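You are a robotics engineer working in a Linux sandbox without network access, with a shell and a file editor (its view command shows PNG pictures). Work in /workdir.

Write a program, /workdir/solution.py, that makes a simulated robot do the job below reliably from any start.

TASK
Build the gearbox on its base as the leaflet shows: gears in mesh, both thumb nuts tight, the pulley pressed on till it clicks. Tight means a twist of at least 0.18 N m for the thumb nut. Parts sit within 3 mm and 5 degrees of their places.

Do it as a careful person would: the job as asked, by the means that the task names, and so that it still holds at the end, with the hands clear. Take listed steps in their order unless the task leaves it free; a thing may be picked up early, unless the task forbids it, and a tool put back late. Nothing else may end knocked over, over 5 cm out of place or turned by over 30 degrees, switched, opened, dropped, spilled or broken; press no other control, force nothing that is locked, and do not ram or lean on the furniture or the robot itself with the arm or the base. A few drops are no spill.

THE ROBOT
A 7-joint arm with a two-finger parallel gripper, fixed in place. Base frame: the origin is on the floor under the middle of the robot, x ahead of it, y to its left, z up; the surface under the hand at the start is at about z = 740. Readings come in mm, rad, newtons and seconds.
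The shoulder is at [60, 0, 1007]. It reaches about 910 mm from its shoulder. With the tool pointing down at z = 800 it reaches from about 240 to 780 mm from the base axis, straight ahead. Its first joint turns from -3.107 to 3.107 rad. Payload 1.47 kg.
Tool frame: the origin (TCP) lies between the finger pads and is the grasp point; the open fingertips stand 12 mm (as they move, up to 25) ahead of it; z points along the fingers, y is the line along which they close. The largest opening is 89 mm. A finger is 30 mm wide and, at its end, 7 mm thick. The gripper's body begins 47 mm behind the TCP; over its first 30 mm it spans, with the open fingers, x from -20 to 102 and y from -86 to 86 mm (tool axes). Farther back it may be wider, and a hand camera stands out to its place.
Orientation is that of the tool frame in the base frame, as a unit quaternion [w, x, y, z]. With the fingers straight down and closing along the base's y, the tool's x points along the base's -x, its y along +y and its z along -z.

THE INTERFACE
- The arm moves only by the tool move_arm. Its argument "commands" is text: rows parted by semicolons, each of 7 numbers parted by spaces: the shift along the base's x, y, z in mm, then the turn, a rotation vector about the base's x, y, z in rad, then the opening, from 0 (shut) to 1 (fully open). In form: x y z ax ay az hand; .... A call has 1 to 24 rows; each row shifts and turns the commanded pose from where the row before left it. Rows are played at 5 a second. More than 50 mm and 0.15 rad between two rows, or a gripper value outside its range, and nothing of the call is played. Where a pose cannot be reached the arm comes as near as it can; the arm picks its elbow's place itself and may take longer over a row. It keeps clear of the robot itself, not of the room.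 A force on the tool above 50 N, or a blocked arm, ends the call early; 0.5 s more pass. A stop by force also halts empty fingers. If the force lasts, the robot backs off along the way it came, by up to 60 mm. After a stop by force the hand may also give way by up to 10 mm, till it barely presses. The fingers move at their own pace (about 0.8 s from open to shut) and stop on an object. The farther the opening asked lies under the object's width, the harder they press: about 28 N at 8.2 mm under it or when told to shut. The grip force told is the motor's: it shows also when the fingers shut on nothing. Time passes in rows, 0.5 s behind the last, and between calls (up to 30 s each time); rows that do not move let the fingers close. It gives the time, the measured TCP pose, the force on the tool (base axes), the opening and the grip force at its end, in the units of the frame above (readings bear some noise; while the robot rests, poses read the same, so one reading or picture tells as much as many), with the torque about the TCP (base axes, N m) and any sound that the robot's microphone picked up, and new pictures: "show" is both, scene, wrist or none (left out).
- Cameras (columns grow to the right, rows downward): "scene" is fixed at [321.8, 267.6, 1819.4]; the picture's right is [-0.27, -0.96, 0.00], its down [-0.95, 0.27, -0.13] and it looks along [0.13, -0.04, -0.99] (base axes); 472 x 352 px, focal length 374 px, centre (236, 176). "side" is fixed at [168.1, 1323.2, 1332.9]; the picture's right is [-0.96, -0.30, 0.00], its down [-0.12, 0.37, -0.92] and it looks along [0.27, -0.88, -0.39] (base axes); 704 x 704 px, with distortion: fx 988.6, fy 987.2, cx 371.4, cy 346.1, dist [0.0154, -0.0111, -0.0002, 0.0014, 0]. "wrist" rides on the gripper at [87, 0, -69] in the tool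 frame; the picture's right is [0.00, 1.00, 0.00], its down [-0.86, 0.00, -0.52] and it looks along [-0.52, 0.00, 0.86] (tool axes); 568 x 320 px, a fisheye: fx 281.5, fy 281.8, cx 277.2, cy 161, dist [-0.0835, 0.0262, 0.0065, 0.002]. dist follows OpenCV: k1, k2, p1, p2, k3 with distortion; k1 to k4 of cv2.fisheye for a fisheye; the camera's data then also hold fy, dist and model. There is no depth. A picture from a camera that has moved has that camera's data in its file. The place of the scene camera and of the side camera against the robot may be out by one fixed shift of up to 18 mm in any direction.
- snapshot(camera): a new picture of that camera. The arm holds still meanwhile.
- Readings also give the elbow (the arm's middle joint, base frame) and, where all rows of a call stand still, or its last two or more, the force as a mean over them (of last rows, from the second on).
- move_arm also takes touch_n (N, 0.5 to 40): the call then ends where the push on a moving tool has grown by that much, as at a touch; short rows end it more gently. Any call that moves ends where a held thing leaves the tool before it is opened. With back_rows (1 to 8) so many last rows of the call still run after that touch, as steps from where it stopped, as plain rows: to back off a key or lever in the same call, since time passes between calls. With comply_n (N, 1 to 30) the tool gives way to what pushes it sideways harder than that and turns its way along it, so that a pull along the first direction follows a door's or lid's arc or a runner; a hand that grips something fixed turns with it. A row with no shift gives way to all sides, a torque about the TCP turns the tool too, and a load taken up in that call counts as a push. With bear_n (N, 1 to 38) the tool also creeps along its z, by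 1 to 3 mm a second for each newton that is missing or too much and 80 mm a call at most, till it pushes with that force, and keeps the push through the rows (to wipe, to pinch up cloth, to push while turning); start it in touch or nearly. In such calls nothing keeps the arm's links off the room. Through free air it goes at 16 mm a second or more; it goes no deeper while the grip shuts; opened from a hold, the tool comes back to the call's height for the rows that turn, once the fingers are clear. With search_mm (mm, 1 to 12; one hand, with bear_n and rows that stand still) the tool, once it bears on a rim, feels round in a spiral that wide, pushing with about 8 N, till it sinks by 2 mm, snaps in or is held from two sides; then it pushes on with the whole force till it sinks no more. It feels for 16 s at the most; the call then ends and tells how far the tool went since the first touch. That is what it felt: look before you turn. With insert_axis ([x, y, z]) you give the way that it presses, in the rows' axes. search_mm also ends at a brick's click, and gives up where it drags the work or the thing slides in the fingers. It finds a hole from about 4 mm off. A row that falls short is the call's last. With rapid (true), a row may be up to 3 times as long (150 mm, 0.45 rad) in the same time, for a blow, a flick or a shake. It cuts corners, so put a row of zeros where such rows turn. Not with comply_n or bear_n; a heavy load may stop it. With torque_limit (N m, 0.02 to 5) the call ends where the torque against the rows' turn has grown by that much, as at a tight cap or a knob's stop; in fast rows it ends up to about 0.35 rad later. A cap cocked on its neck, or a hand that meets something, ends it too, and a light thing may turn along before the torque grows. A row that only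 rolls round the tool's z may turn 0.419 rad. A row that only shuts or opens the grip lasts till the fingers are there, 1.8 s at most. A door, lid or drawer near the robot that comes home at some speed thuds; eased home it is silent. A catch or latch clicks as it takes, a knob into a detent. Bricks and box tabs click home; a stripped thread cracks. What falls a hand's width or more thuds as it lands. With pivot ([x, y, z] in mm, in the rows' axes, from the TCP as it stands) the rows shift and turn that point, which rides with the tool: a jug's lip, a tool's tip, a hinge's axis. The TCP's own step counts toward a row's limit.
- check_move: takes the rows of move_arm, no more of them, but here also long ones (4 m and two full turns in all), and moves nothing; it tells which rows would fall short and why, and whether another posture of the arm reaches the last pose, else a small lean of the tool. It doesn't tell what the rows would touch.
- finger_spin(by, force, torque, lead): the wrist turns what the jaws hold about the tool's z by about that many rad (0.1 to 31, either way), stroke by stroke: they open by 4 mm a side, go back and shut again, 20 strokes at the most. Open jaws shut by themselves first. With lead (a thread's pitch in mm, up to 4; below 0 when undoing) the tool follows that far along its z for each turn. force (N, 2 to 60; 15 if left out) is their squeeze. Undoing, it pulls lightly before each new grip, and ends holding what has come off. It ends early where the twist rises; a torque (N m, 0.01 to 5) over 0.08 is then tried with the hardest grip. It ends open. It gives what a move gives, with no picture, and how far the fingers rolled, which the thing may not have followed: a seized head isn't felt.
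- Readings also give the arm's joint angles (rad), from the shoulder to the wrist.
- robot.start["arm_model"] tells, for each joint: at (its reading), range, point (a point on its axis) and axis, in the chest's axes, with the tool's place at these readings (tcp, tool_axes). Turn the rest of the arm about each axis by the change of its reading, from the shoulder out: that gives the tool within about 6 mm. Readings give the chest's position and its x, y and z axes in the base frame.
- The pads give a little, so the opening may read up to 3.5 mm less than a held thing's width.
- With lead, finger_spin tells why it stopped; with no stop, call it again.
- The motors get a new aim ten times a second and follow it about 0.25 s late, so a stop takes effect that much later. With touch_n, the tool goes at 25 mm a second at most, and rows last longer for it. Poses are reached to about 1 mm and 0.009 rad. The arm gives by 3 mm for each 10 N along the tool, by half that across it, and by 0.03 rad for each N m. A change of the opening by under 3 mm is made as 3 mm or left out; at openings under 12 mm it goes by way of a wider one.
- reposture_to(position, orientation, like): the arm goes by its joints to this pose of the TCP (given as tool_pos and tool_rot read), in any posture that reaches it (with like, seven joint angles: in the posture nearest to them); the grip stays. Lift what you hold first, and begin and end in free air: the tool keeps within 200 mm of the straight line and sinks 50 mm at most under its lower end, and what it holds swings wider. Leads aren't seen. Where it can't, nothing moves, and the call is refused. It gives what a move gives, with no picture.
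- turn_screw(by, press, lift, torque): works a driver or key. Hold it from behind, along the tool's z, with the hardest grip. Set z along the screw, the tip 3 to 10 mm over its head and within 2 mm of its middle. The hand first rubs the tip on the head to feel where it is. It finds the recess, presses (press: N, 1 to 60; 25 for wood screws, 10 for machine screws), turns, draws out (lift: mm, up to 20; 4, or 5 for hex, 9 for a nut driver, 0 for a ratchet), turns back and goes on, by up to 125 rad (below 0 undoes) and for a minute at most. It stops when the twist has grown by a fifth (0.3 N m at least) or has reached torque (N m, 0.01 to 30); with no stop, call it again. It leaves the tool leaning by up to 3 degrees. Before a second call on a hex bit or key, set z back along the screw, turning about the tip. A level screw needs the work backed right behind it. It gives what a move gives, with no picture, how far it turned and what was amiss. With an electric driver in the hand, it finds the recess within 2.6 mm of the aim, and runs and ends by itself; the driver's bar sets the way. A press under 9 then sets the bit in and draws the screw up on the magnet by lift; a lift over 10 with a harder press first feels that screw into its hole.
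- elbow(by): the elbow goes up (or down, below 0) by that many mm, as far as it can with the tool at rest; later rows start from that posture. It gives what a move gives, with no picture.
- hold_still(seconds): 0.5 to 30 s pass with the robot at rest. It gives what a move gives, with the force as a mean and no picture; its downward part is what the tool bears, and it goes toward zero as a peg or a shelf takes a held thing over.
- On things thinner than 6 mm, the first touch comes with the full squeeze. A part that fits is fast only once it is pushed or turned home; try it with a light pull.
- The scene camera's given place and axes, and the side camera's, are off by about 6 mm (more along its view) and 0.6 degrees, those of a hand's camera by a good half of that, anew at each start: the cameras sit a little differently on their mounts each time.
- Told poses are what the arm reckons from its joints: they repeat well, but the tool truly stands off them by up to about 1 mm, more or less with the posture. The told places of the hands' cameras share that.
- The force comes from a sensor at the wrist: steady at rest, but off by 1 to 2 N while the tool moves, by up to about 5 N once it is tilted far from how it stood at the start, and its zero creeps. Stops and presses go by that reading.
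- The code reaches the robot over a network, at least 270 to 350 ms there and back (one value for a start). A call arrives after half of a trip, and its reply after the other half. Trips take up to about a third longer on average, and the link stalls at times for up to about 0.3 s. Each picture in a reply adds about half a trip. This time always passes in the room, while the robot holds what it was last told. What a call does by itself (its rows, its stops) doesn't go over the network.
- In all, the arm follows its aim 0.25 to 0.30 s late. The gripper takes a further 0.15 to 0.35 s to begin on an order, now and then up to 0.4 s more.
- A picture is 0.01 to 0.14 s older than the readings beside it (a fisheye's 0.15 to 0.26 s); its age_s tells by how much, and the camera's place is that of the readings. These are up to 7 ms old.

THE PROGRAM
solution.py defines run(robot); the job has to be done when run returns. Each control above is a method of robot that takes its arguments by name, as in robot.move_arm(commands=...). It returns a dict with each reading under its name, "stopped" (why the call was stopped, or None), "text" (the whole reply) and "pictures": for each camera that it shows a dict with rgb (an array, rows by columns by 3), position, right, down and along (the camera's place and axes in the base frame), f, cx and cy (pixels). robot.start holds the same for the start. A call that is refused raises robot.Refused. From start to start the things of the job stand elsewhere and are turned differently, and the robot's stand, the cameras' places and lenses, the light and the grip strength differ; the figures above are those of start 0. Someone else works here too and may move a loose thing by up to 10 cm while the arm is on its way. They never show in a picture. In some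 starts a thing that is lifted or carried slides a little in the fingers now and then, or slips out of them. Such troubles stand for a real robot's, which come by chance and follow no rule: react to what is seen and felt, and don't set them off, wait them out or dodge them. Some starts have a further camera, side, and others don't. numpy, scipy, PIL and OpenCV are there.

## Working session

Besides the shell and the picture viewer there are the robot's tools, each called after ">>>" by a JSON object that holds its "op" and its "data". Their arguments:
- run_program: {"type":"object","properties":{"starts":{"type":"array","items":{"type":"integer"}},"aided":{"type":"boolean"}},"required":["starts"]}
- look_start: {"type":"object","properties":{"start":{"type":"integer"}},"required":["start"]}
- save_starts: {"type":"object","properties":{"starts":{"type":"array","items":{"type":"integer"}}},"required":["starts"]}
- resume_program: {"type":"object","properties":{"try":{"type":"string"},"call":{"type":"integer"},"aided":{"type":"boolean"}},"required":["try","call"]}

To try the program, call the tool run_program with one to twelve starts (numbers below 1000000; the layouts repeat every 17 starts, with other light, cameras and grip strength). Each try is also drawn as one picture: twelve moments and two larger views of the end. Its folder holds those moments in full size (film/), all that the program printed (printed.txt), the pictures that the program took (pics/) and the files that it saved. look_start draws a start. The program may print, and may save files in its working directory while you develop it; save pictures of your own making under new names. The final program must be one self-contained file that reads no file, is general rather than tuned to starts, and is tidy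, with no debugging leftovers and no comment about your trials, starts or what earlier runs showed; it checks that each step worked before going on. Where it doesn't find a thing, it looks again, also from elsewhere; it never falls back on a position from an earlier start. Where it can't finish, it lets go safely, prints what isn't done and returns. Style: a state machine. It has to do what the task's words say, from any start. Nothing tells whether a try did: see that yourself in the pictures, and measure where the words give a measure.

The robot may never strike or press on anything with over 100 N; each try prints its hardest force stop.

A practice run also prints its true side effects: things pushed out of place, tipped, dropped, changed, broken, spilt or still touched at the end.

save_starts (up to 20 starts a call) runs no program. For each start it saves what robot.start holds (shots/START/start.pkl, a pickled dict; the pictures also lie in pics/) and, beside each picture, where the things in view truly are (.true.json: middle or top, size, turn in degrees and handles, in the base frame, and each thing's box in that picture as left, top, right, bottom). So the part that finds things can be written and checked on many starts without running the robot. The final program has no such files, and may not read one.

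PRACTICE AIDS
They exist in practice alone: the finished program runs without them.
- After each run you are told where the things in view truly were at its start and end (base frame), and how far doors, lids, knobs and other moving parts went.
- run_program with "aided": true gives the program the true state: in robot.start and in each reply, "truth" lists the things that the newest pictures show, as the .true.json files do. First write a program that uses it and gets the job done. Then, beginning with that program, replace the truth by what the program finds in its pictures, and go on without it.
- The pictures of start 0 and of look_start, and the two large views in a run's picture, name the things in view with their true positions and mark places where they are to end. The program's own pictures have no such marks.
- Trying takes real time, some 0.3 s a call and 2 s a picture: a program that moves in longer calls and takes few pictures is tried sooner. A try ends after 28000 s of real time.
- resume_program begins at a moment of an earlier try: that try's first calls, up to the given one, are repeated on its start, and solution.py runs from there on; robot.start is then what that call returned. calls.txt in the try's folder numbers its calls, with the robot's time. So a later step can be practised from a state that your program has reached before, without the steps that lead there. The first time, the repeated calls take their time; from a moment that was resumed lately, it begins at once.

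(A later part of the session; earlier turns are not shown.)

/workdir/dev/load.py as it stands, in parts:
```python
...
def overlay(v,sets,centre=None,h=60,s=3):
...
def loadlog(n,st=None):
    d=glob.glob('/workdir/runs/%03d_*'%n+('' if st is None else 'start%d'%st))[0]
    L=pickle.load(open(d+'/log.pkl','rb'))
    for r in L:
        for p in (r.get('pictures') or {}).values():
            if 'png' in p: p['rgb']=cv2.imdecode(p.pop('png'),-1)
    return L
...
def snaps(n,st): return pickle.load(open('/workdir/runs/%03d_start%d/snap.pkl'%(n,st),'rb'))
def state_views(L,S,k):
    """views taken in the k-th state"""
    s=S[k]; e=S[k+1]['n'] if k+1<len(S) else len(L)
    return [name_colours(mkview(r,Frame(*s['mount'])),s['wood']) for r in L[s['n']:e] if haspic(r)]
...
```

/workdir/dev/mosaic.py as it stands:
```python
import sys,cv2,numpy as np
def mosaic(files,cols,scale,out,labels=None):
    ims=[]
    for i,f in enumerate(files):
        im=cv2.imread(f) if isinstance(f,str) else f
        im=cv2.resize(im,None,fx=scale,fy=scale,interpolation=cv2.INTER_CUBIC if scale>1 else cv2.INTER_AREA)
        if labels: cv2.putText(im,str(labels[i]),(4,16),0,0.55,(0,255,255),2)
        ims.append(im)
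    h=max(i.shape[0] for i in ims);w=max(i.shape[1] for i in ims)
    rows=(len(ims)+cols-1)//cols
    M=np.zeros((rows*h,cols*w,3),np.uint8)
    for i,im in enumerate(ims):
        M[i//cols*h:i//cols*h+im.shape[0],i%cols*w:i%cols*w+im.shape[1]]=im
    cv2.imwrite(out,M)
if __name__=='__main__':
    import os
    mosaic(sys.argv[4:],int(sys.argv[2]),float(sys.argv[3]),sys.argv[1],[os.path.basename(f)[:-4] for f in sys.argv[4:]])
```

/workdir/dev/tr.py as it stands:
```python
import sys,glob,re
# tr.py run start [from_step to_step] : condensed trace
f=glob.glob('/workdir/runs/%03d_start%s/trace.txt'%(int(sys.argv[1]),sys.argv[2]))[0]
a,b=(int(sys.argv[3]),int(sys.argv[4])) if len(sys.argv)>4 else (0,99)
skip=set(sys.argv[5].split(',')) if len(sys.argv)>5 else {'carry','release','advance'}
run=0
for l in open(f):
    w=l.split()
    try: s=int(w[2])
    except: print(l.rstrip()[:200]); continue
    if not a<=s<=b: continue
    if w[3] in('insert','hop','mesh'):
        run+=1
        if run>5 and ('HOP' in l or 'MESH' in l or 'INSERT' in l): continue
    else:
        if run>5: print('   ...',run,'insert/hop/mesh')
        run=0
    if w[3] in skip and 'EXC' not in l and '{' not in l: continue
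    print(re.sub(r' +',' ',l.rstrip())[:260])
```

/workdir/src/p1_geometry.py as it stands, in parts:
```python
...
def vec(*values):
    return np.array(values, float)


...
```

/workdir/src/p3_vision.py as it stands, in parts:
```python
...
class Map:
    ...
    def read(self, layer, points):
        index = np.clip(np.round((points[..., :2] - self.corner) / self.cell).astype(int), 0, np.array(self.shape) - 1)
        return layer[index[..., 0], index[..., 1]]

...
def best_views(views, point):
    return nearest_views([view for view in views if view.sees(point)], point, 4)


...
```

```bash
cd /workdir; python3 dev/tr.py 17 3 0 99 carry,release,advance,choose,approach,grasp | cut -c1-210
```

```text
 0 #0 0 calibrate ->SURVEY base [635. 120.4 762. ] mount [-4.9 0.6 0.8] J[ 1. 0.8 -1. 1.6 0.7 1.2 1.4]
 47 #15 0 survey ->CHOOSE missing [] flange be:0.61T39 thumb nut:0.56T59 cpu28
 100 #33 0 measure ->APPROA flange bearing [-19.9 157.8 -4.5] T0 s0.76 c1.9 w28 sl0 h120 t0 o38.0 True |true [-0.2 -0.2 -0.5] T0
 146 #39 0 carry EXC Dropped() stopped in row 14: the held thing left the tool; the commanded pose is now the measured one [ 0.3 -0.2 0.6] 0.0
 150 #40 0 recover ->VERIFY last [-0.3 38.1 18.3]
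 156 #43 0 verify ->ADVANC z -0.3 s0.80 views 2 |true [0.1 0.4 0.5] T0
 162 #45 1 measure ->APPROA flange bearing [-46.1 232. -4.5] T0 s0.71 c1.9 w28 sl0 h60 t0 o38.0 True |true [ 0.2 -0.2 -0.5] T0
 185 #52 1 align ->INSERT dheld [0. 0. 0.] dbase [-0. 0.6 0. ]/0.80 turn 0.0 [ 0.1 -0.1 -0.2]0/0.77 [0.1 0.3 2.3]0/0.36 |true [ 0.2 0.2 -0. ] T0
 185 #52 1 insert ->RELEAS h -5.1/-5.0 F[0. 0. 0.8] off[0. 0. 0.] turn 0.0 stops 0
 195 #56 1 verify ->ADVANC z 0.7 s0.79 views 0 |true [ 0.1 -0.8 0.5] T0
 195 #56 2 measure ->APPROA flange bearing [-105. 234.3 -4.5] T0 s0.69 c1.9 w28 sl0 h90 t0 o38.0 True |true [ 0.1 -0. -0.5] T0
 218 #63 2 align ->INSERT dheld [0. 0. 0.] dbase [-0. -0.3 0. ]/0.83 turn 0.0 [ 0. -0.1 0.3]0/0.76 [0. 0.2 2.8]0/0.37 |true [-0.4 0.5 -0.2] T0
 218 #63 2 insert ->RELEAS h -5.1/-5.0 F[ 0.2 -1.3 0.2] off[0. 0. 0.] turn 0.0 stops 1
 228 #67 2 verify ->ADVANC z -0.1 s0.82 views 0 |true [0.2 0. 0.5] T0
 228 #67 3 measure ->APPROA pinion shaft [-72.1 173.7 28. ] T0 s0.75 c0.4 w12 sl0 h90 t0 o22.0 True |true [ 0.3 -0.1 0. ] T0
 250 #74 3 align ->INSERT dheld [0. 0. 0.] dbase [-0.1 -0. 0. ]/0.85 turn 0.0 [ 0. -0.3 0. ]0/0.29 [ 0. -0.3 2.4]0/0.18 |true [0.2 0.4 0.3] T0
 250 #74 3 insert ->RELEAS h -3.8/-4.0 F[-0.2 0. 0.1] off[0. 0. 0.] turn 0.0 stops 0
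 261 #78 3 verify ->ADVANC z 0.2 s0.50 views 0 |true [ 0.3 0.1 -0. ] T0
 261 #78 4 measure ->APPROA plain shaft [ 56.4 250.4 24. ] T0 s0.65 c0.9 w8 sl10 h30 t10 o18.0 True |true [ 0.9 -0.8 1. ] T0
 284 #85 4 align ->INSERT dheld [0. 0. 0.] dbase [-0.1 -0.2 0. ]/0.82 turn 0.0 [ 0.1 -0.1 -0.3]0/0.40 [-0.3 -0.3 1.8]0/0.31 |true [0.6 0.6 1.1] T0
 284 #85 4 insert ->RELEAS h -4.5/-4.0 F[0.4 0.1 0. ] off[0. 0. 0.] turn 0.0 stops 0
 295 #89 4 verify ->ADVANC z -0.5 s0.74 views 0 |true [ 0.3 0.8 -0. ] T0
 295 #89 5 measure ->APPROA hex shaft [ 57.2 190.1 31. ] T0 s0.62 c0.8 w8 sl10 h70 t10 o18.0 True |true [ 0. -0.3 1. ] T0
 317 #96 5 align ->INSERT dheld [0. 0. 0.] dbase [0. 0.3 0. ]/0.80 turn 0.0 [ 0.2 0. -1.1]-0/0.55 [-0.1 -0. 0.8]-0/0.34 |true [ 0.3 -0.4 1.5] T0
 317 #96 5 insert ->RELEAS h -4.2/-4.0 F[0.2 0.1 0.1] off[0. 0. 0.] turn 0.0 stops 0
 328 #100 5 verify ->ADVANC z -0.1 s0.51 views 0 |true [ 0.3 -0.1 -0. ] T0
 328 #100 6 measure ->APPROA wide spacer [ -31.8 -376.6 -16. ] T0 s0.61 c1.5 w18 sl0 h80 t0 o28.0 True |true [0.1 0. 0. ] T0
 350 #107 6 align ->INSERT dheld [0. 0. 0.] dbase [ 0.3 -0.6 0. ]/0.73 turn 0.0 [ 0.1 -0.3 0. ]0/0.50 [ 0.1 -0.3 0.8]0/0.36 |true [-0.6 0.5 -0.1] T0
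 350 #107 6 insert ->RELEAS h 9.7/10.0 F[-0.1 0.4 0.3] off[0. 0. 0.] turn 0.0 stops 0
 363 #111 6 verify ->ADVANC z -1.7 s0.45 views 0 |true [-0. 0.5 -0. ] T0
 369 #113 7 measure ->APPROA double gear [-102.1 -162.8 1. ] T0 s0.64 c0.9 w28 sl0 h90 t0 o38.0 True |true [ 0.1 -0.2 0. ] T0
 388 #120 7 align ->INSERT dheld [0. 0. 0.] dbase [ 0. -0.2 0. ]/0.87 turn -4.8 [ 0. -0.2 -0.2]0/0.45 [ 0. -0.2 -0.2]0/0.44 |true [-0.4 0.1 -0.1] T0
 388 #120 7 insert ->RELEAS h 9.9/10.0 F[ 0. -0.4 0. ] off[0. 0. 0.] turn -4.8 stops 0
 403 #125 7 verify ->ADVANC z -0.8 s0.42 views 0 |true [-0.1 0.3 -0. ] T0
 403 #125 8 measure ->APPROA narrow spacer [ -72.1 -234.3 -5. ] T0 s0.73 c1.4 w14 sl0 h30 t0 o24.0 True |true [ 0. -0.5 0. ] T0
 425 #132 8 align ->INSERT dheld [0. 0. 0.] dbase [0.1 1.2 0. ]/0.80 turn 0.0 [ 0. -0.1 -0.5]0/0.37 [0. 0.2 2.5]0/0.13 |true [-0.4 0.4 0.7] T0
 425 #132 8 insert ->RELEAS h 33.4/34.0 F[-0.4 -0.3 0.1] off[0. 0. 0.] turn 0.0 stops 0
 437 #136 8 verify ->ADVANC z 0.8 s0.38 views 0 |true [ 0.9 -0.9 -0. ] T0
 442 #138 9 measure ->APPROA output gear [-112. -328.6 1. ] T0 s0.65 c0.8 w22 sl0 h80 t0 o32.0 True |true [-0.1 -0.3 0. ] T0
 464 #145 9 align ->INSERT dheld [0. 0. 0.] dbase [-0.4 -0.5 0. ]/0.77 turn -4.3 [ 0. -0.1 0. ]0/0.45 [ 0. -0.2 0. ]0/0.47 |true [-0.1 -0. 0.8] T0
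 464 #145 9 insert ->MESH h 36.0/22.0 F[-0.1 0.1 0.7] off[0. 0. 0.] turn -4.3 stops 1
 470 #146 9 mesh ->INSERT h 35.9/22.0 F[ 0.3 -0.2 2.7] off[0. 0. 0.] turn 37.3 stops 0
 478 #148 9 insert ->MESH h 36.0/22.0 F[0.3 0.1 1. ] off[0. 0. 0.] turn 37.3 stops 1
 480 #149 9 mesh ->INSERT h 34.7/22.0 F[-0.3 0. 0.3] off[0. 0. 0.] turn -32.0 stops 0
 485 #150 9 insert ->RELEAS h 22.0/22.0 F[ 0. -0.1 0.1] off[0. 0. 0.] turn -32.0 stops 0
 495 #154 9 verify ->ADVANC z -0.1 s0.44 views 0 |true [ 0.3 0. -0. ] T0
 495 #154 10 measure ->APPROA long standoff [ 57. -226.3 13. ] T0 s0.70 c0.4 w14 sl0 h90 t0 o24.0 True |true [ 0.3 -0.1 0. ] T0
 519 #161 10 align ->INSERT dheld [0. 0. 0.] dbase [0.4 0.4 0. ]/0.80 turn 0.0 [ 0. -0.3 0.5]0/0.29 [ 0. -0.1 2.9]0/0.14 |true [ 0.1 0.1 -0.4] T1
 519 #161 10 insert ->RELEAS h -0.0/0.0 F[ 0.7 -0.4 0.2] off[ 0. -0.1 0. ] turn 0.0 stops 1
 534 #166 10 verify ->ADVANC z -0.4 s0.57 views 0 |true [ 0.3 0.2 -0. ] T0
 534 #166 11 measure ->APPROA long standoff [ 37.9 -151.5 13. ] T0 s0.67 c0.7 w14 sl0 h80 t0 o24.0 True |true [-0. -0.3 0. ] T0
 560 #174 11 align ->INSERT dheld [0. 0. 0.] dbase [ 0.1 -0.6 0. ]/0.83 turn 0.0 [-0. -0. 0.1]-0/0.50 [-0. 0.3 1.9]-0/0.15 |true [-0.4 0.1 0.2] T0
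 560 #174 11 insert ->RELEAS h -0.0/0.0 F[ 0.2 -0.2 0.2] off[-0.1 -0. 0. ] turn 0.0 stops 2
 577 #180 11 verify ->ADVANC z -0.2 s0.60 views 0 |true [-0.1 -0.2 -0. ] T0
 577 #180 12 measure ->APPROA bearing plate [ -14.9 -249.9 2.2] T0 s0.84 c1.5 w56 sl0 h90 t0 o66.0 True |true [-0.3 -0.3 -0.2] T0
 602 #188 12 align ->INSERT dheld [0. 0. 0.] dbase [0. 0. 0.]/0.00 turn 0.0 [ 0. -0.1 0.4]0/0.66 [ 0. -0.1 0.4]0/0.66 |true [-0.6 0.9 -0.5] T0
 602 #188 12 insert ->RELEAS h 48.7/48.0 F[-0.5 -0.7 2.7] off[-0.1 -0.1 0. ] turn 0.0 stops 2
 619 #194 12 verify ->ADVANC z -0.3 s0.55 views 0 |true [-0.2 -0.2 -0. ] T0
 619 #194 13 measure ->APPROA flange bearing [-126.6 348.9 -4.5] T0 s0.76 c1.8 w28 sl0 h90 t0 o38.0 True |true [ 0.4 -0.1 -0.5] T0
 641 #201 13 align ->INSERT dheld [0. 0. 0.] dbase [-0.5 0.2 0. ]/0.73 turn 0.0 [ 0. -0.1 0.2]0/0.72 [ 0. -0.3 2.7]0/0.33 |true [ 0.5 -0.2 -0.4] T0
 641 #201 13 insert ->RELEAS h 49.8/49.7 F[-0.2 -0.1 0.2] off[0. 0. 0.] turn 0.0 stops 0
 652 #205 13 verify ->ADVANC z -0.3 s0.66 views 0 |true [ 0.3 0.2 -0.5] T0
 652 #205 14 measure ->APPROA flange bearing [-129. 298.8 -4.5] T0 s0.73 c1.8 w28 sl0 h90 t0 o38.0 True |true [ 0.3 -0.2 -0.5] T0
 674 #212 14 align ->INSERT dheld [0. 0. 0.] dbase [0.1 0.1 0. ]/0.72 turn 0.0 [ 0. -0.1 0.1]0/0.73 [0. 0. 2.7]0/0.36 |true [-0.4 -0.1 0.2] T0
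 674 #212 14 insert ->RELEAS h 49.9/49.7 F[ 0.2 -0.5 -0.2] off[0. 0. 0.] turn 0.0 stops 0
 685 #216 14 verify ->ADVANC z -0.4 s0.72 views 0 |true [ 0.2 -0.5 -0.5] T0
 685 #216 15 measure ->APPROA flange bearing [-73.2 360.5 -12.1] T34 s0.68 c4.7 w28 sl30 h73 t12 o38.0 True |true [0.4 0.1 1.1] T36
 713 #224 15 align ->INSERT dheld [0. 0. 0.] dbase [0.4 0.1 0. ]/0.85 turn 0.0 [ 0.2 -0.1 -0.6]0/0.76 [-0.8 -0.8 3.4]0/0.30 |true [-0.6 0.1 0.3] T1
 713 #224 15 insert ->RELEAS h 54.5/54.7 F[ 0.2 -0.4 -0.3] off[0. 0. 0.] turn 0.0 stops 0
 723 #228 15 verify ->ADVANC z 0.8 s0.79 views 0 |true [-0.1 -0.1 -0.5] T0
 723 #228 16 measure ->APPROA thumb nut [ -5.6 249.6 -3.5] T0 s0.70 c1.1 w28.2 sl0 h90 t0 o38.2 True
 738 #233 16 measure ->SEARCH thumb nut [ -5.6 249.6 -3.5] T0 s0.70 c1.1 w28.2 sl0 h90 t0 o38.2 True
 744 #235 16 search ->CHOOSE missing [] thumb nut:0.56T59
 758 #240 16 measure ->APPROA thumb nut [-81.6 291.2 -3.5] T0 s0.59 c1.1 w28.2 sl0 h90 t0 o38.2 True
 778 #247 16 align ->INSERT dheld [ 0. -0. 4.4] dbase [-0.3 0. 0. ]/0.67 turn 0.0 [ 0. -0.3 2.3]0/0.28 [ 0. -0.1 4.4]0/0.52
 778 #247 16 insert ->RELEAS h 61.0/61.0 F[ 0. -1.1 0.3] off[0. 0. 0.] turn 0.0 stops 1
 786 #251 16 verify ->SPIN z 0.7 s0.60 views 0
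 786 #251 16 spin ->VERIFY 12.566:851.0: 12.566:850.6: 12.566:851.3: 0.175:855.4:the grip shut on nothing {'the grip shut on nothing'}
 962 #262 16 verify ->TIGHTE z -7.5 s0.64 views 0
 962 #262 16 tighten ->ADVANC -0.02 -0.02 -0.04 0.11 0.16 0.18 0.13 0.21 0.23 -0.01 -0.02 -0.02
 981 #274 17 measure ->APPROA thumb nut [-17.5 356.9 -10.5] T58 s0.61 c9.0 w28.2 sl60 h80 t18 o38.2 True cpu3
 1010 #282 17 align ->INSERT dheld [0. 0. 0.] dbase [ 0. -0.5 0. ]/0.76 turn 0.0 [ 1.3 0. -2.1]-0/0.62 [ 0.1 -0.5 -0.2]-0/0.47
 1010 #282 17 insert ->RELEAS h 60.5/61.0 F[0.4 0.4 0. ] off[0. 0. 0.] turn 0.0 stops 1
 1019 #286 17 verify ->SPIN z 0.0 s0.72 views 0
 1019 #286 17 spin ->VERIFY 12.566:851.2: 12.566:850.7: 12.566:851.4: 12.339:851.2:the twist at the wrist rose to the torqu
 1256 #297 17 verify ->TIGHTE z -6.8 s0.47 views 0
 1256 #297 17 tighten ->ADVANC -0.01 -0.01 0.02 0.21 0.15 0.12 0.16 0.17 0.16 0.15 0.21 -0.01 -0.02 -0.02
 1280 #311 18 measure ->APPROA pulley [ 36.3 369.2 -14.5] T0 s0.76 c5.0 w32 sl30 h80 t30 o42.0 True
 1304 #318 18 align ->INSERT dheld [0. 0. 0.] dbase [-0.2 0.1 0. ]/0.86 turn 0.0 [-0.2 -0.1 0.4]0/0.57 [-0.2 -0.1 0.4]0/0.57
 1304 #318 18 insert ->RELEAS h 64.3/64.2 F[ 0.2 -0.3 -0.2] off[0. 0. 0.] turn 0.0 stops 0
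 1314 #322 18 verify ->PRESS z -0.7 s0.70 views 0
 1314 #322 18 press EXC Bumped() stopped in row 1: the held thing left the tool; the commanded pose is now the measured one [ 0.5 -1.1 1.4] 14.0
 1327 #327 18 recover ->SEARCH last [ 0.8 -38.1 102.7]
 1331 #330 18 search ->CHOOSE missing []
 1345 #335 18 measure ->APPROA pulley [ -0.1 -38.6 69.8] T1 s0.72 c0.8 w32 sl0 h110 t1 o42.0 True
 1367 #343 18 align ->INSERT dheld [0. 0. 3.3] dbase [-0.1 -2. 0. ]/0.49 turn 0.0 [ 0. -0.3 1.9]0/0.35 [0. 0.3 3.3]0/0.52
 1367 #343 18 insert ->HOP h 74.2/64.2 F[ 3.4 3.2 13.6] off[0.9 0.7 0. ] turn 0.0 stops 5
 1379 #348 18 hop ->INSERT h 74.2/64.2 F[ 3.4 3.2 13.6] off[-0. -1.7 0. ] turn 0.0 stops 0
 1379 #348 18 insert ->HOP h 73.3/64.2 F[-0.3 0.8 13.8] off[ 1.1 -1. 0. ] turn 0.0 stops 4
 1387 #352 18 hop ->INSERT h 73.3/64.2 F[-0.3 0.8 13.8] off[-0. 1.7 0. ] turn 0.0 stops 0
 1387 #352 18 insert ->HOP h 73.8/64.2 F[ 2. 1.6 14.2] off[1. 3. 0.] turn 0.0 stops 5
 1454 #387 18 insert ->RELEAS h 64.3/64.2 F[ 3.3 2.3 13.5] off[-0.9 -2. 0. ] turn 0.0 stops 2
   ... 19 insert/hop/mesh
 1465 #393 18 verify ->PRESS z 1.6 s0.40 views 0
 1465 #393 18 press ->ADVANC None:880.7:None None:865.0:None None:875.3:None None:875.3:None
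 1474 #397 19 finish ->END
END 399 calls [] 0 left
PROBE [-0.17, -0.17, -0.11, -0.09, -0.07, -0.05, -0.05, -0.06, -0.05]
PROBE [-0.21, -0.14, -0.15, -0.21, -0.19, -0.23, -0.18, -0.13, -0.18]
```

```bash
cd /workdir && for s in 4 5 0; do echo == $s; grep -E "surv|search|EXC|recover|hop|mesh|set_down|END" runs/017_start$s/trace.txt | sed 's/  */ /g' | cut -c1-200; python3 dev/tr.py 17 $s 11 99 | cut -c1-200; done
```

```text
== 4
 47 #15 0 survey ->CHOOSE missing ['long standoff'] output ge:0.51 flange be:0.50 wide spac:0.55 pinion sh:0.51 thumb nut:0.50 thumb nut:0.47 double ge:0.52 hex shaft:0.46 plain sha:0.53 long stan:0.4
 372 #112 6 search ->CHOOSE missing ['long standoff'] output ge:0.51 flange be:0.50 thumb nut:0.50 thumb nut:0.47 double ge:0.52 long stan:0.49 wide spac:0.51 cpu17
 549 #163 9 mesh ->INSERT h 34.7/22.0 F[-0.1 0.2 0.2] off[0. 0. 0.] turn -38.1 stops 0 
 604 #181 11 survey ->CHOOSE missing [] flange be:0.50 thumb nut:0.50 thumb nut:0.47 long stan:0.37T89 cpu10
 680 #202 11 search ->SURVEY missing ['long standoff'] flange be:0.50 thumb nut:0.50 thumb nut:0.47 cpu12
 697 #207 11 survey ->CHOOSE missing [] flange be:0.50 thumb nut:0.50 thumb nut:0.47 long stan:0.56T60 cpu22
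 798 #229 11 search ->SURVEY missing ['long standoff'] flange be:0.50 thumb nut:0.50 thumb nut:0.47 cpu17
 816 #234 11 survey ->CHOOSE missing [] flange be:0.50 thumb nut:0.50 thumb nut:0.47 long stan:0.42T90 cpu20
 917 #255 11 search ->CHOOSE missing ['long standoff'] flange be:0.50 thumb nut:0.50 thumb nut:0.47 cpu15
 934 #260 11 survey ->FINISH missing ['long standoff'] flange be:0.50 thumb nut:0.50 thumb nut:0.47 
 934 #260 11 finish ->END 
END 262 calls [] 8 left
 604 #181 11 choose ->SURVEY long standoff [ 56.2 -178.8 12.7] T0 s0.60 J3 -0.2
 604 #181 11 survey ->CHOOSE missing [] flange be:0.50 thumb nut:0.50 thumb nut:0.47 long stan:0.37T89 cpu10
 654 #198 11 choose ->MEASUR long standoff [ 30.6 -461.2 -18.3] T89 s0.37 J3 -0.2 cpu3
 654 #198 11 measure ->SEARCH long standoff [ 30.6 -461.2 -18.3] T89 s0.37 c15.9 w48 sl90 h-90 t1 o58.0 False
 680 #202 11 search ->SURVEY missing ['long standoff'] flange be:0.50 thumb nut:0.50 thumb nut:0.47 cpu12
 697 #207 11 survey ->CHOOSE missing [] flange be:0.50 thumb nut:0.50 thumb nut:0.47 long stan:0.56T60 cpu22
 763 #225 11 choose ->MEASUR long standoff [ -86.1 -464.7 10.1] T60 s0.56 J3 0.1
 763 #225 11 measure ->SEARCH long standoff [ -86.1 -464.7 10.1] T60 s0.56 c3.1 w14 sl20 h-90 t40 o24.0 True cpu4
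 798 #229 11 search ->SURVEY missing ['long standoff'] flange be:0.50 thumb nut:0.50 thumb nut:0.47 cpu17
 816 #234 11 survey ->CHOOSE missing [] flange be:0.50 thumb nut:0.50 thumb nut:0.47 long stan:0.42T90 cpu20
 886 #252 11 choose ->MEASUR long standoff [ -75.8 -455.7 -11.9] T90 s0.42 J3 0.1
 886 #252 11 measure ->SEARCH long standoff [ -75.8 -455.7 -11.9] T90 s0.42 c8.8 w14 sl60 h-0 t30 o24.0 True cpu3
 917 #255 11 search ->CHOOSE missing ['long standoff'] flange be:0.50 thumb nut:0.50 thumb nut:0.47 cpu15
 934 #260 11 choose ->SURVEY long standoff [ -75.8 -455.7 -11.9] T90 s0.42 J3 -0.1
 934 #260 11 survey ->FINISH missing ['long standoff'] flange be:0.50 thumb nut:0.50 thumb nut:0.47
 934 #260 11 finish ->END
END 262 calls [] 8 left
== 5
 46 #15 0 survey ->CHOOSE missing [] thumb nut:0.74T52 thumb nut:0.73T49 long stan:0.36T89 cpu40
 218 #64 2 search ->CHOOSE missing [] thumb nut:0.74T52 thumb nut:0.73T49 long stan:0.36T89 
 516 #159 9 mesh ->INSERT h 35.4/22.0 F[-0.2 -0.4 2.9] off[0. 0. 0.] turn -37.6 stops 0 
 526 #162 9 mesh ->INSERT h 34.4/22.0 F[ 0.3 -0.1 0.2] off[0. 0. 0.] turn 31.7 stops 0 
 596 #181 11 search ->SURVEY missing ['long standoff'] thumb nut:0.74T52 thumb nut:0.73T49 cpu15
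 613 #186 11 survey ->CHOOSE missing [] thumb nut:0.74T52 thumb nut:0.73T49 long stan:0.39T89 cpu16
 703 #206 11 search ->SURVEY missing ['long standoff'] thumb nut:0.74T52 thumb nut:0.73T49 cpu10
 719 #211 11 survey ->CHOOSE missing [] thumb nut:0.74T52 thumb nut:0.73T49 long stan:0.39T71 cpu13
 809 #232 11 search ->SURVEY missing ['long standoff'] thumb nut:0.74T52 thumb nut:0.73T49 cpu3
 826 #237 11 survey ->CHOOSE missing ['long standoff'] thumb nut:0.74T52 thumb nut:0.73T49 cpu23
 881 #254 11 survey ->FINISH missing ['long standoff'] thumb nut:0.74T52 thumb nut:0.73T49 
 881 #254 11 finish ->END 
END 256 calls [] 8 left
 581 #178 11 choose ->MEASUR long standoff [ 22.6 -461.1 -18.5] T89 s0.36 J3 0.4 cpu4
 581 #178 11 measure ->SEARCH long standoff [ 22.6 -461.1 -18.5] T89 s0.36 c12.6 w14 sl90 h0 t1 o24.0 False cpu3
 596 #181 11 search ->SURVEY missing ['long standoff'] thumb nut:0.74T52 thumb nut:0.73T49 cpu15
 613 #186 11 survey ->CHOOSE missing [] thumb nut:0.74T52 thumb nut:0.73T49 long stan:0.39T89 cpu16
 676 #203 11 choose ->MEASUR long standoff [ 23.4 -461.5 -18.8] T89 s0.39 J3 0.4
 676 #203 11 measure ->SEARCH long standoff [ 23.4 -461.5 -18.8] T89 s0.39 c14.2 w14 sl90 h0 t1 o24.0 False
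 703 #206 11 search ->SURVEY missing ['long standoff'] thumb nut:0.74T52 thumb nut:0.73T49 cpu10
 719 #211 11 survey ->CHOOSE missing [] thumb nut:0.74T52 thumb nut:0.73T49 long stan:0.39T71 cpu13
 777 #228 11 choose ->MEASUR long standoff [-251.1 -49.7 -12.1] T71 s0.39 J3 0.5
 777 #228 11 measure ->SEARCH long standoff [-251.1 -49.7 -12.1] T71 s0.39 c11.2 w14 sl60 h191 t30 o24.0 True cpu3
 809 #232 11 search ->SURVEY missing ['long standoff'] thumb nut:0.74T52 thumb nut:0.73T49 cpu3
 826 #237 11 survey ->CHOOSE missing ['long standoff'] thumb nut:0.74T52 thumb nut:0.73T49 cpu23
 881 #254 11 choose ->SURVEY long standoff [-251.1 -49.7 -12.1] T71 s0.39 J3 -0.5
 881 #254 11 survey ->FINISH missing ['long standoff'] thumb nut:0.74T52 thumb nut:0.73T49
 881 #254 11 finish ->END
END 256 calls [] 8 left
== 0
 46 #15 0 survey ->CHOOSE missing [] output ge:0.55 thumb nut:0.52 thumb nut:0.45 double ge:0.54T21 hex shaft:0.46 long stan:0.52 long stan:0.40T90 cpu112
 503 #152 9 mesh ->INSERT h 35.2/22.0 F[-1. 0. 3.] off[0. 0. 0.] turn 40.5 stops 0 
 512 #155 9 mesh ->INSERT h 34.2/22.0 F[-0.1 0.1 0.1] off[0. 0. 0.] turn -28.7 stops 0 
 568 #171 11 survey ->CHOOSE missing ['long standoff'] thumb nut:0.52 thumb nut:0.45 cpu16
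 623 #188 11 survey ->CHOOSE missing ['long standoff'] thumb nut:0.52 thumb nut:0.45 cpu16
 686 #205 11 survey EXC Bumped() None [-1.2 0.3 -0.1] 88.8
 748 #222 11 recover ->SEARCH last [ 85.4 -402.8 118. ] 
 752 #225 11 search ->CHOOSE missing ['long standoff'] thumb nut:0.52 thumb nut:0.45 cpu16
 766 #230 11 survey ->FINISH missing ['long standoff'] thumb nut:0.52 thumb nut:0.45 
 766 #230 11 finish ->END 
END 232 calls [] 8 left
 568 #171 11 choose ->SURVEY long standoff [ 57.6 -226.4 12.5] T0 s0.71 J3 0.4 cpu4
 568 #171 11 survey ->CHOOSE missing ['long standoff'] thumb nut:0.52 thumb nut:0.45 cpu16
 623 #188 11 choose ->SURVEY long standoff [ 57.6 -226.4 12.5] T0 s0.71 J3 0.4
 623 #188 11 survey ->CHOOSE missing ['long standoff'] thumb nut:0.52 thumb nut:0.45 cpu16
 686 #205 11 choose ->SURVEY long standoff [ 57.6 -226.4 12.5] T0 s0.71 J3 0.6
 686 #205 11 survey EXC Bumped() None [-1.2 0.3 -0.1] 88.8
 748 #222 11 recover ->SEARCH last [ 85.4 -402.8 118. ]
 752 #225 11 search ->CHOOSE missing ['long standoff'] thumb nut:0.52 thumb nut:0.45 cpu16
 766 #230 11 choose ->SURVEY long standoff [ 57.6 -226.4 12.5] T0 s0.71 J3 1.5
 766 #230 11 survey ->FINISH missing ['long standoff'] thumb nut:0.52 thumb nut:0.45
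 766 #230 11 finish ->END
END 232 calls [] 8 left
```

```bash
cd /workdir && export OMP_NUM_THREADS=1 OPENBLAS_NUM_THREADS=1 && cat > /tmp/a.py <<'E'
exec(open('/workdir/dev/load.py').read())
ims=[]
for st,c in ((4,(456,51,747)),(5,(639,-5,747)),(0,(521,48,747))):
    L=loadlog(17,st);S=snaps(17,st)
    V=state_views(L,S,1)
    for v in best_views(V,vec(*c)):
        ims.append(overlay(v,[],c,45,3))
    v=best_views(V,vec(*c))[0]
    im=v.image.copy(); v.image=np.dstack([v.colours['steel'],v.colours['bench'],v.colours['black']]).astype(np.float32)*255
    ims.append(overlay(v,[],c,45,3)); v.image=im
mosaic(ims,5,1,'/workdir/view/a.png')
E
python3 /tmp/a.py; sed -n 75,319p src/p1_geometry.py
```

```text
def grid(*ranges):
    return np.stack(np.meshgrid(*ranges, indexing="ij"), -1).reshape(-1, len(ranges)).astype(float)


@dataclass(frozen=True, eq=False)
class Frame:
    """A rigid pose: an origin, and axes as columns."""
    p: np.ndarray
    R: np.ndarray = field(default_factory=lambda: np.eye(3))

    def out(self, local):
        return np.asarray(local, float) @ self.R.T + self.p

    def into(self, world):
        return (np.asarray(world, float) - self.p) @ self.R

    def __matmul__(self, other):
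        return Frame(self.out(other.p), self.R @ other.R)

    def inverse(self):
        return Frame(-self.p @ self.R, self.R.T)

    def moved(self, shift=(0, 0, 0), turn=(0, 0, 0), pivot=None):
        turned, pivot = rot(turn), self.p if pivot is None else pivot
        return Frame(pivot + turned @ (self.p - pivot) + shift, turned @ self.R)

    @property
    def axis(self):
        return self.R[:, 2]

    @cached_property
    def tilt(self):
        return math.acos(np.clip(self.R[2, 2], -1, 1))

    @property
    def yaw(self):
        return bearing_of(self.R[:, 0])


# ---------------------------------------------------------------- the hand and its camera

FULL_OPENING = 88.8
CAMERA_PITCH = 0.5436
NOMINAL_MOUNT = Frame(vec(86.7, 0, -69.3), rot((0, -CAMERA_PITCH, 0)) @ rot((0, 0, math.pi / 2)))


def tool_axes(heading, pitch=0.0):
    x = math.cos(pitch) * compass(heading) + math.sin(pitch) * UP
    z = math.sin(pitch) * compass(heading) - math.cos(pitch) * UP
    return np.column_stack([x, np.cross(z, x), z])


def tip_reach(opening):
    """How far the fingertips, which swing on 55 mm links, stand ahead of the TCP."""
    return math.sqrt(55.0 ** 2 - (opening / 2 - 9.0) ** 2) - 29.9


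def finger_boxes(opening):
    """One finger as boxes (low corner, high corner) in the tool frame; the other is its mirror."""
    pad, tip = opening / 2, tip_reach(opening)
    return np.array([[(-16, pad, tip - 40), (16, pad + 6.5, tip)],
                     [(-10, pad + 6.5, tip - 40), (10, pad + 13, tip - 8)],
                     [(-14, pad + 2, tip - 70), (14, pad + 17, tip - 40)],
                     [(-12, pad + 17, tip - 80), (12, pad + 34, tip - 48)],
                     [(-8, pad + 34, tip - 95), (8, min(pad + 51, 87), tip - 57)]])


def corners(box):
    return grid(*np.transpose(box))


class View:
    """A wrist picture with its fisheye model, its pose and the pixels that the fingers leave free."""

    def __init__(self, picture, tool, opening, mount):
        self.image = np.asarray(picture["rgb"], np.float32)
        self.smooth = cv2.GaussianBlur(self.image, (0, 0), 0.6)
        self.focal = vec(picture["f"], picture["fy"])
        self.centre = vec(picture["cx"], picture["cy"])
        self.dist = np.asarray(picture["dist"], float)
        self.tool, self.camera = tool, tool @ mount
        self.colours, self.unexplained = {}, {}
        self.size = self.image.shape[:2]
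        fingers = [tool.out(corners(box) * (1, side, 1)) for box in finger_boxes(opening) for side in (-1, 1)]
        lens = self.camera.out(circle(170, 100, spacing=20)[0])
        self.free = self.silhouette([lens]) & ~self.silhouette(fingers, grow=2)

    def project(self, points):
        q = self.camera.into(points)
        off_axis = np.hypot(q[..., 0], q[..., 1]) + 1e-9
        angle = np.arctan2(off_axis, q[..., 2])
        return q[..., :2] * (angle * self._stretch(angle) / off_axis)[..., None] * self.focal + self.centre

    def _stretch(self, angle):
        k, s = self.dist, np.minimum(angle, 1.4) ** 2
        return 1 + s * (k[0] + s * (k[1] + s * (k[2] + s * k[3])))

    def _rays(self, pixels):
        xy = (np.asarray(pixels, float) - self.centre) / self.focal
        radius = angle = norm(xy) + 1e-9
        for _ in range(5):
            angle = radius / self._stretch(angle)
        return np.concatenate([xy * (np.sin(angle) / radius)[..., None], np.cos(angle)[..., None]], -1)

    def on_level(self, pixels, z):
        ray = self._rays(pixels) @ self.camera.R.T
        return self.camera.p + ray * ((z - self.camera.p[2]) / np.minimum(ray[..., 2], -0.05))[..., None]

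    def silhouette(self, solids, grow=0):
        """The pixels covered by these convex point sets."""
        mask = np.zeros(self.size, np.uint8)
        for solid in solids:
            hull = cv2.convexHull(np.round(self.project(solid) * 16).astype(np.int32))
            cv2.fillConvexPoly(mask, hull, 1, shift=4)
        return (cv2.dilate(mask, np.ones((2 * grow + 1,) * 2, np.uint8)) if grow else mask) > 0

    def lookup(self, mask, pixels):
        """The mask's values at these pixels; zero beyond the picture."""
        column, row = np.moveaxis(np.round(pixels).astype(int), -1, 0)
        inside = (row >= 2) & (row < self.size[0] - 2) & (column >= 2) & (column < self.size[1] - 2)
        return mask[row * inside, column * inside] * inside

    def sees(self, points):
        return self.lookup(self.free, self.project(points))

    def sample(self, pixels):
        """Colours at a two-dimensional array of pixels."""
        return cv2.remap(self.smooth, pixels.astype(np.float32), None, cv2.INTER_CUBIC, borderMode=cv2.BORDER_REPLICATE)

    @cached_property
    def edges(self):
        """For each of twelve directions, how near (0 to 255) each pixel is to an edge that runs that way."""
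        dx, dy = (cv2.Sobel(self.smooth, -1, *order) / 4 for order in ((1, 0), (0, 1)))
        xx, yy, xy = np.sum(dx * dx, -1), np.sum(dy * dy, -1), np.sum(dx * dy, -1)
        power, normal = np.hypot(xx - yy, 2 * xy), np.arctan2(2 * xy, xx - yy) / 2
        rows, columns = np.indices(self.size, np.float32)
        beside = [cv2.remap(power, columns + side * np.cos(normal), rows + side * np.sin(normal), cv2.INTER_LINEAR) for side in (-1, 1)]
        clear = (power >= np.maximum(*beside)) * power / (power + (4 + 0.04 * norm(self.smooth)) ** 2)
        layers = [clear * np.exp(-(wrap(normal - (k + 6) * 15 * DEG, math.pi) / (20 * DEG)) ** 2) for k in range(12)]
        return np.array([255 * cv2.GaussianBlur(cv2.dilate(layer, disc(1)), (0, 0), 0.8) * self.free for layer in layers], np.uint8)


# ---------------------------------------------------------------- fitting outlines to pictures

def match_edges(view, points, tangents, blur):
    """Looks across each model edge for a picture edge within about `blur` pixels.

    Gives for each point its sensitivity (pixels across the edge per mm of motion), the pixels it is
    off by and a weight from 0 to 1 for how clear the edge is.
    """
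    across = unit(np.cross(points - view.camera.p, tangents))
    pixels, ahead, aside = view.project(np.stack([points, points + 0.1 * tangents, points + 0.1 * across]))
    along = unit(ahead - pixels)
    normal = along[:, ::-1] * (1, -1)
    sensitivity = across * (10 * np.sum((aside - pixels) * normal, 1))[:, None]
    steps = np.arange(-math.ceil(5 * blur) - 3, math.ceil(5 * blur) + 4) / 2
    line = pixels[:, None] + steps[:, None] * normal[:, None]
    left, right = (view.sample(line + side * along[:, None]) for side in (-0.5, 0.5))
    profile = (left + right) / 2
    strength = norm(profile[:, 2:] - profile[:, :-2])
    strength = np.maximum(strength - 0.7 * norm(left - right)[:, 1:-1], 0)
    before, peak, after = strength[:, :-2], strength[:, 1:-1], strength[:, 2:]
    place = steps[2:-2] + 0.25 * (after - before) / np.maximum(2 * peak - before - after, 1e-3)
    floor = 3 + 0.04 * norm(profile[:, 2:-2])
    clear = ((peak >= before) & (peak > after)) * peak ** 2 / (peak ** 2 + floor ** 2)
    vote = clear * np.exp(-0.5 * np.minimum((place / blur) ** 2, 50))
    best = np.arange(len(points)), np.argmax(vote * np.sqrt(peak), 1)
    return sensitivity, np.where(vote[best] > 0, place[best], 0), vote[best]


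def visible_outline(shape, pose, view):
    points, tangents = shape.outline(pose.into(view.camera.p))
    points, tangents = pose.out(points), tangents @ pose.R.T
    seen = view.sees(points)
    return points[seen], tangents[seen]


def sweep(shape, pose, views, shifts):
    """Tries all these small level shifts; gives the best pose and the share of its outline that lies on edges."""
    votes, count = np.zeros(len(shifts)), 5
    for view in views:
        points, tangents = visible_outline(shape, pose, view)
        pixels, ahead, *nudged = view.project(np.stack([points, points + 0.1 * tangents, points + X, points + Y]))
        direction = np.round(np.arctan2(*(ahead - pixels).T[::-1]) / (15 * DEG)).astype(int) % 12
        column, row = (np.clip(np.c_[(nudged - pixels)[..., i].T, pixels[:, i] + 0.5] @ np.c_[shifts[:, :2], np.ones(len(shifts))].T,
                               0, view.size[1 - i] - 1).astype(np.int32) for i in (0, 1))
        votes += view.edges[direction[:, None], row, column].sum(0)
        count += len(points)
    return pose.moved(shifts[votes.argmax()]), votes.max() / 255 / count


def fit_pose(shape, pose, views, freedom, blurs=(3, 2.2, 1.5, 1, 0.8, 0.8)):
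    """Moves the pose till the shape's outline lies on the pictures' edges.

    The columns of `freedom` are the allowed motions (shift, turn), each as large as it is likely to
    be. Gives the pose and the share of the outline that found an edge.
    """
    amount, score = np.zeros(freedom.shape[1]), 0.0
    for blur in blurs:
        rows, offsets, weights = [], [], []
        pivot = pose.out(shape.middle)
        for view in views:
            points, tangents = visible_outline(shape, pose, view)
            if len(points):
                sensitivity, offset, weight = match_edges(view, points, tangents, blur)
                rows.append(np.hstack([sensitivity, np.cross(points - pivot, sensitivity)]) @ freedom)
                offsets.append(offset)
                weights.append(weight)
        if not rows:
            return pose, 0.0
        rows, offsets, weights = np.vstack(rows), np.hstack(offsets), np.hstack(weights)
        step = np.linalg.solve(rows.T * weights @ rows + np.eye(len(amount)), rows.T @ (weights * offsets) - amount)
        amount += step
        pose = pose.moved(*np.split(freedom @ step, 2), pivot)
        score = weights.sum() / (len(weights) + 5)
    return pose, score


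def freedoms(shifts=(), turns=()):
    return np.array([np.r_[s, 0, 0, 0] for s in shifts] + [np.r_[0, 0, 0, t] for t in turns], float).T


def circle(radius, height, centre=(0, 0), spacing=2.0):
    angles = np.linspace(0, 2 * math.pi, max(16, int(2 * math.pi * radius / spacing)), endpoint=False)
    return radius * compass(angles) + (*centre, height), compass(angles + math.pi / 2)


def segment(a, b, spacing=2.0):
    a, b = vec(*a), vec(*b)
    count = max(1, int(norm(b - a) / spacing))
    return a + np.outer((np.arange(count) + 0.5) / count, b - a), np.tile(unit(b - a), (count, 1))


def rectangle(x0, x1, y0, y1, height, corner=1.0, spacing=3.0):
    return ([segment((x, y0 + corner, height), (x, y1 - corner, height), spacing) for x in (x0, x1)]
            + [segment((x0 + corner, y, height), (x1 - corner, y, height), spacing / 2) for y in (y0, y1)])


def cylinder(radius, low, high, centre=(0, 0)):
    return np.vstack([circle(radius, height, centre, spacing=6)[0] for height in (low, high)])


def joined(edges):
    return tuple(np.vstack(side) for side in zip(*edges))
```

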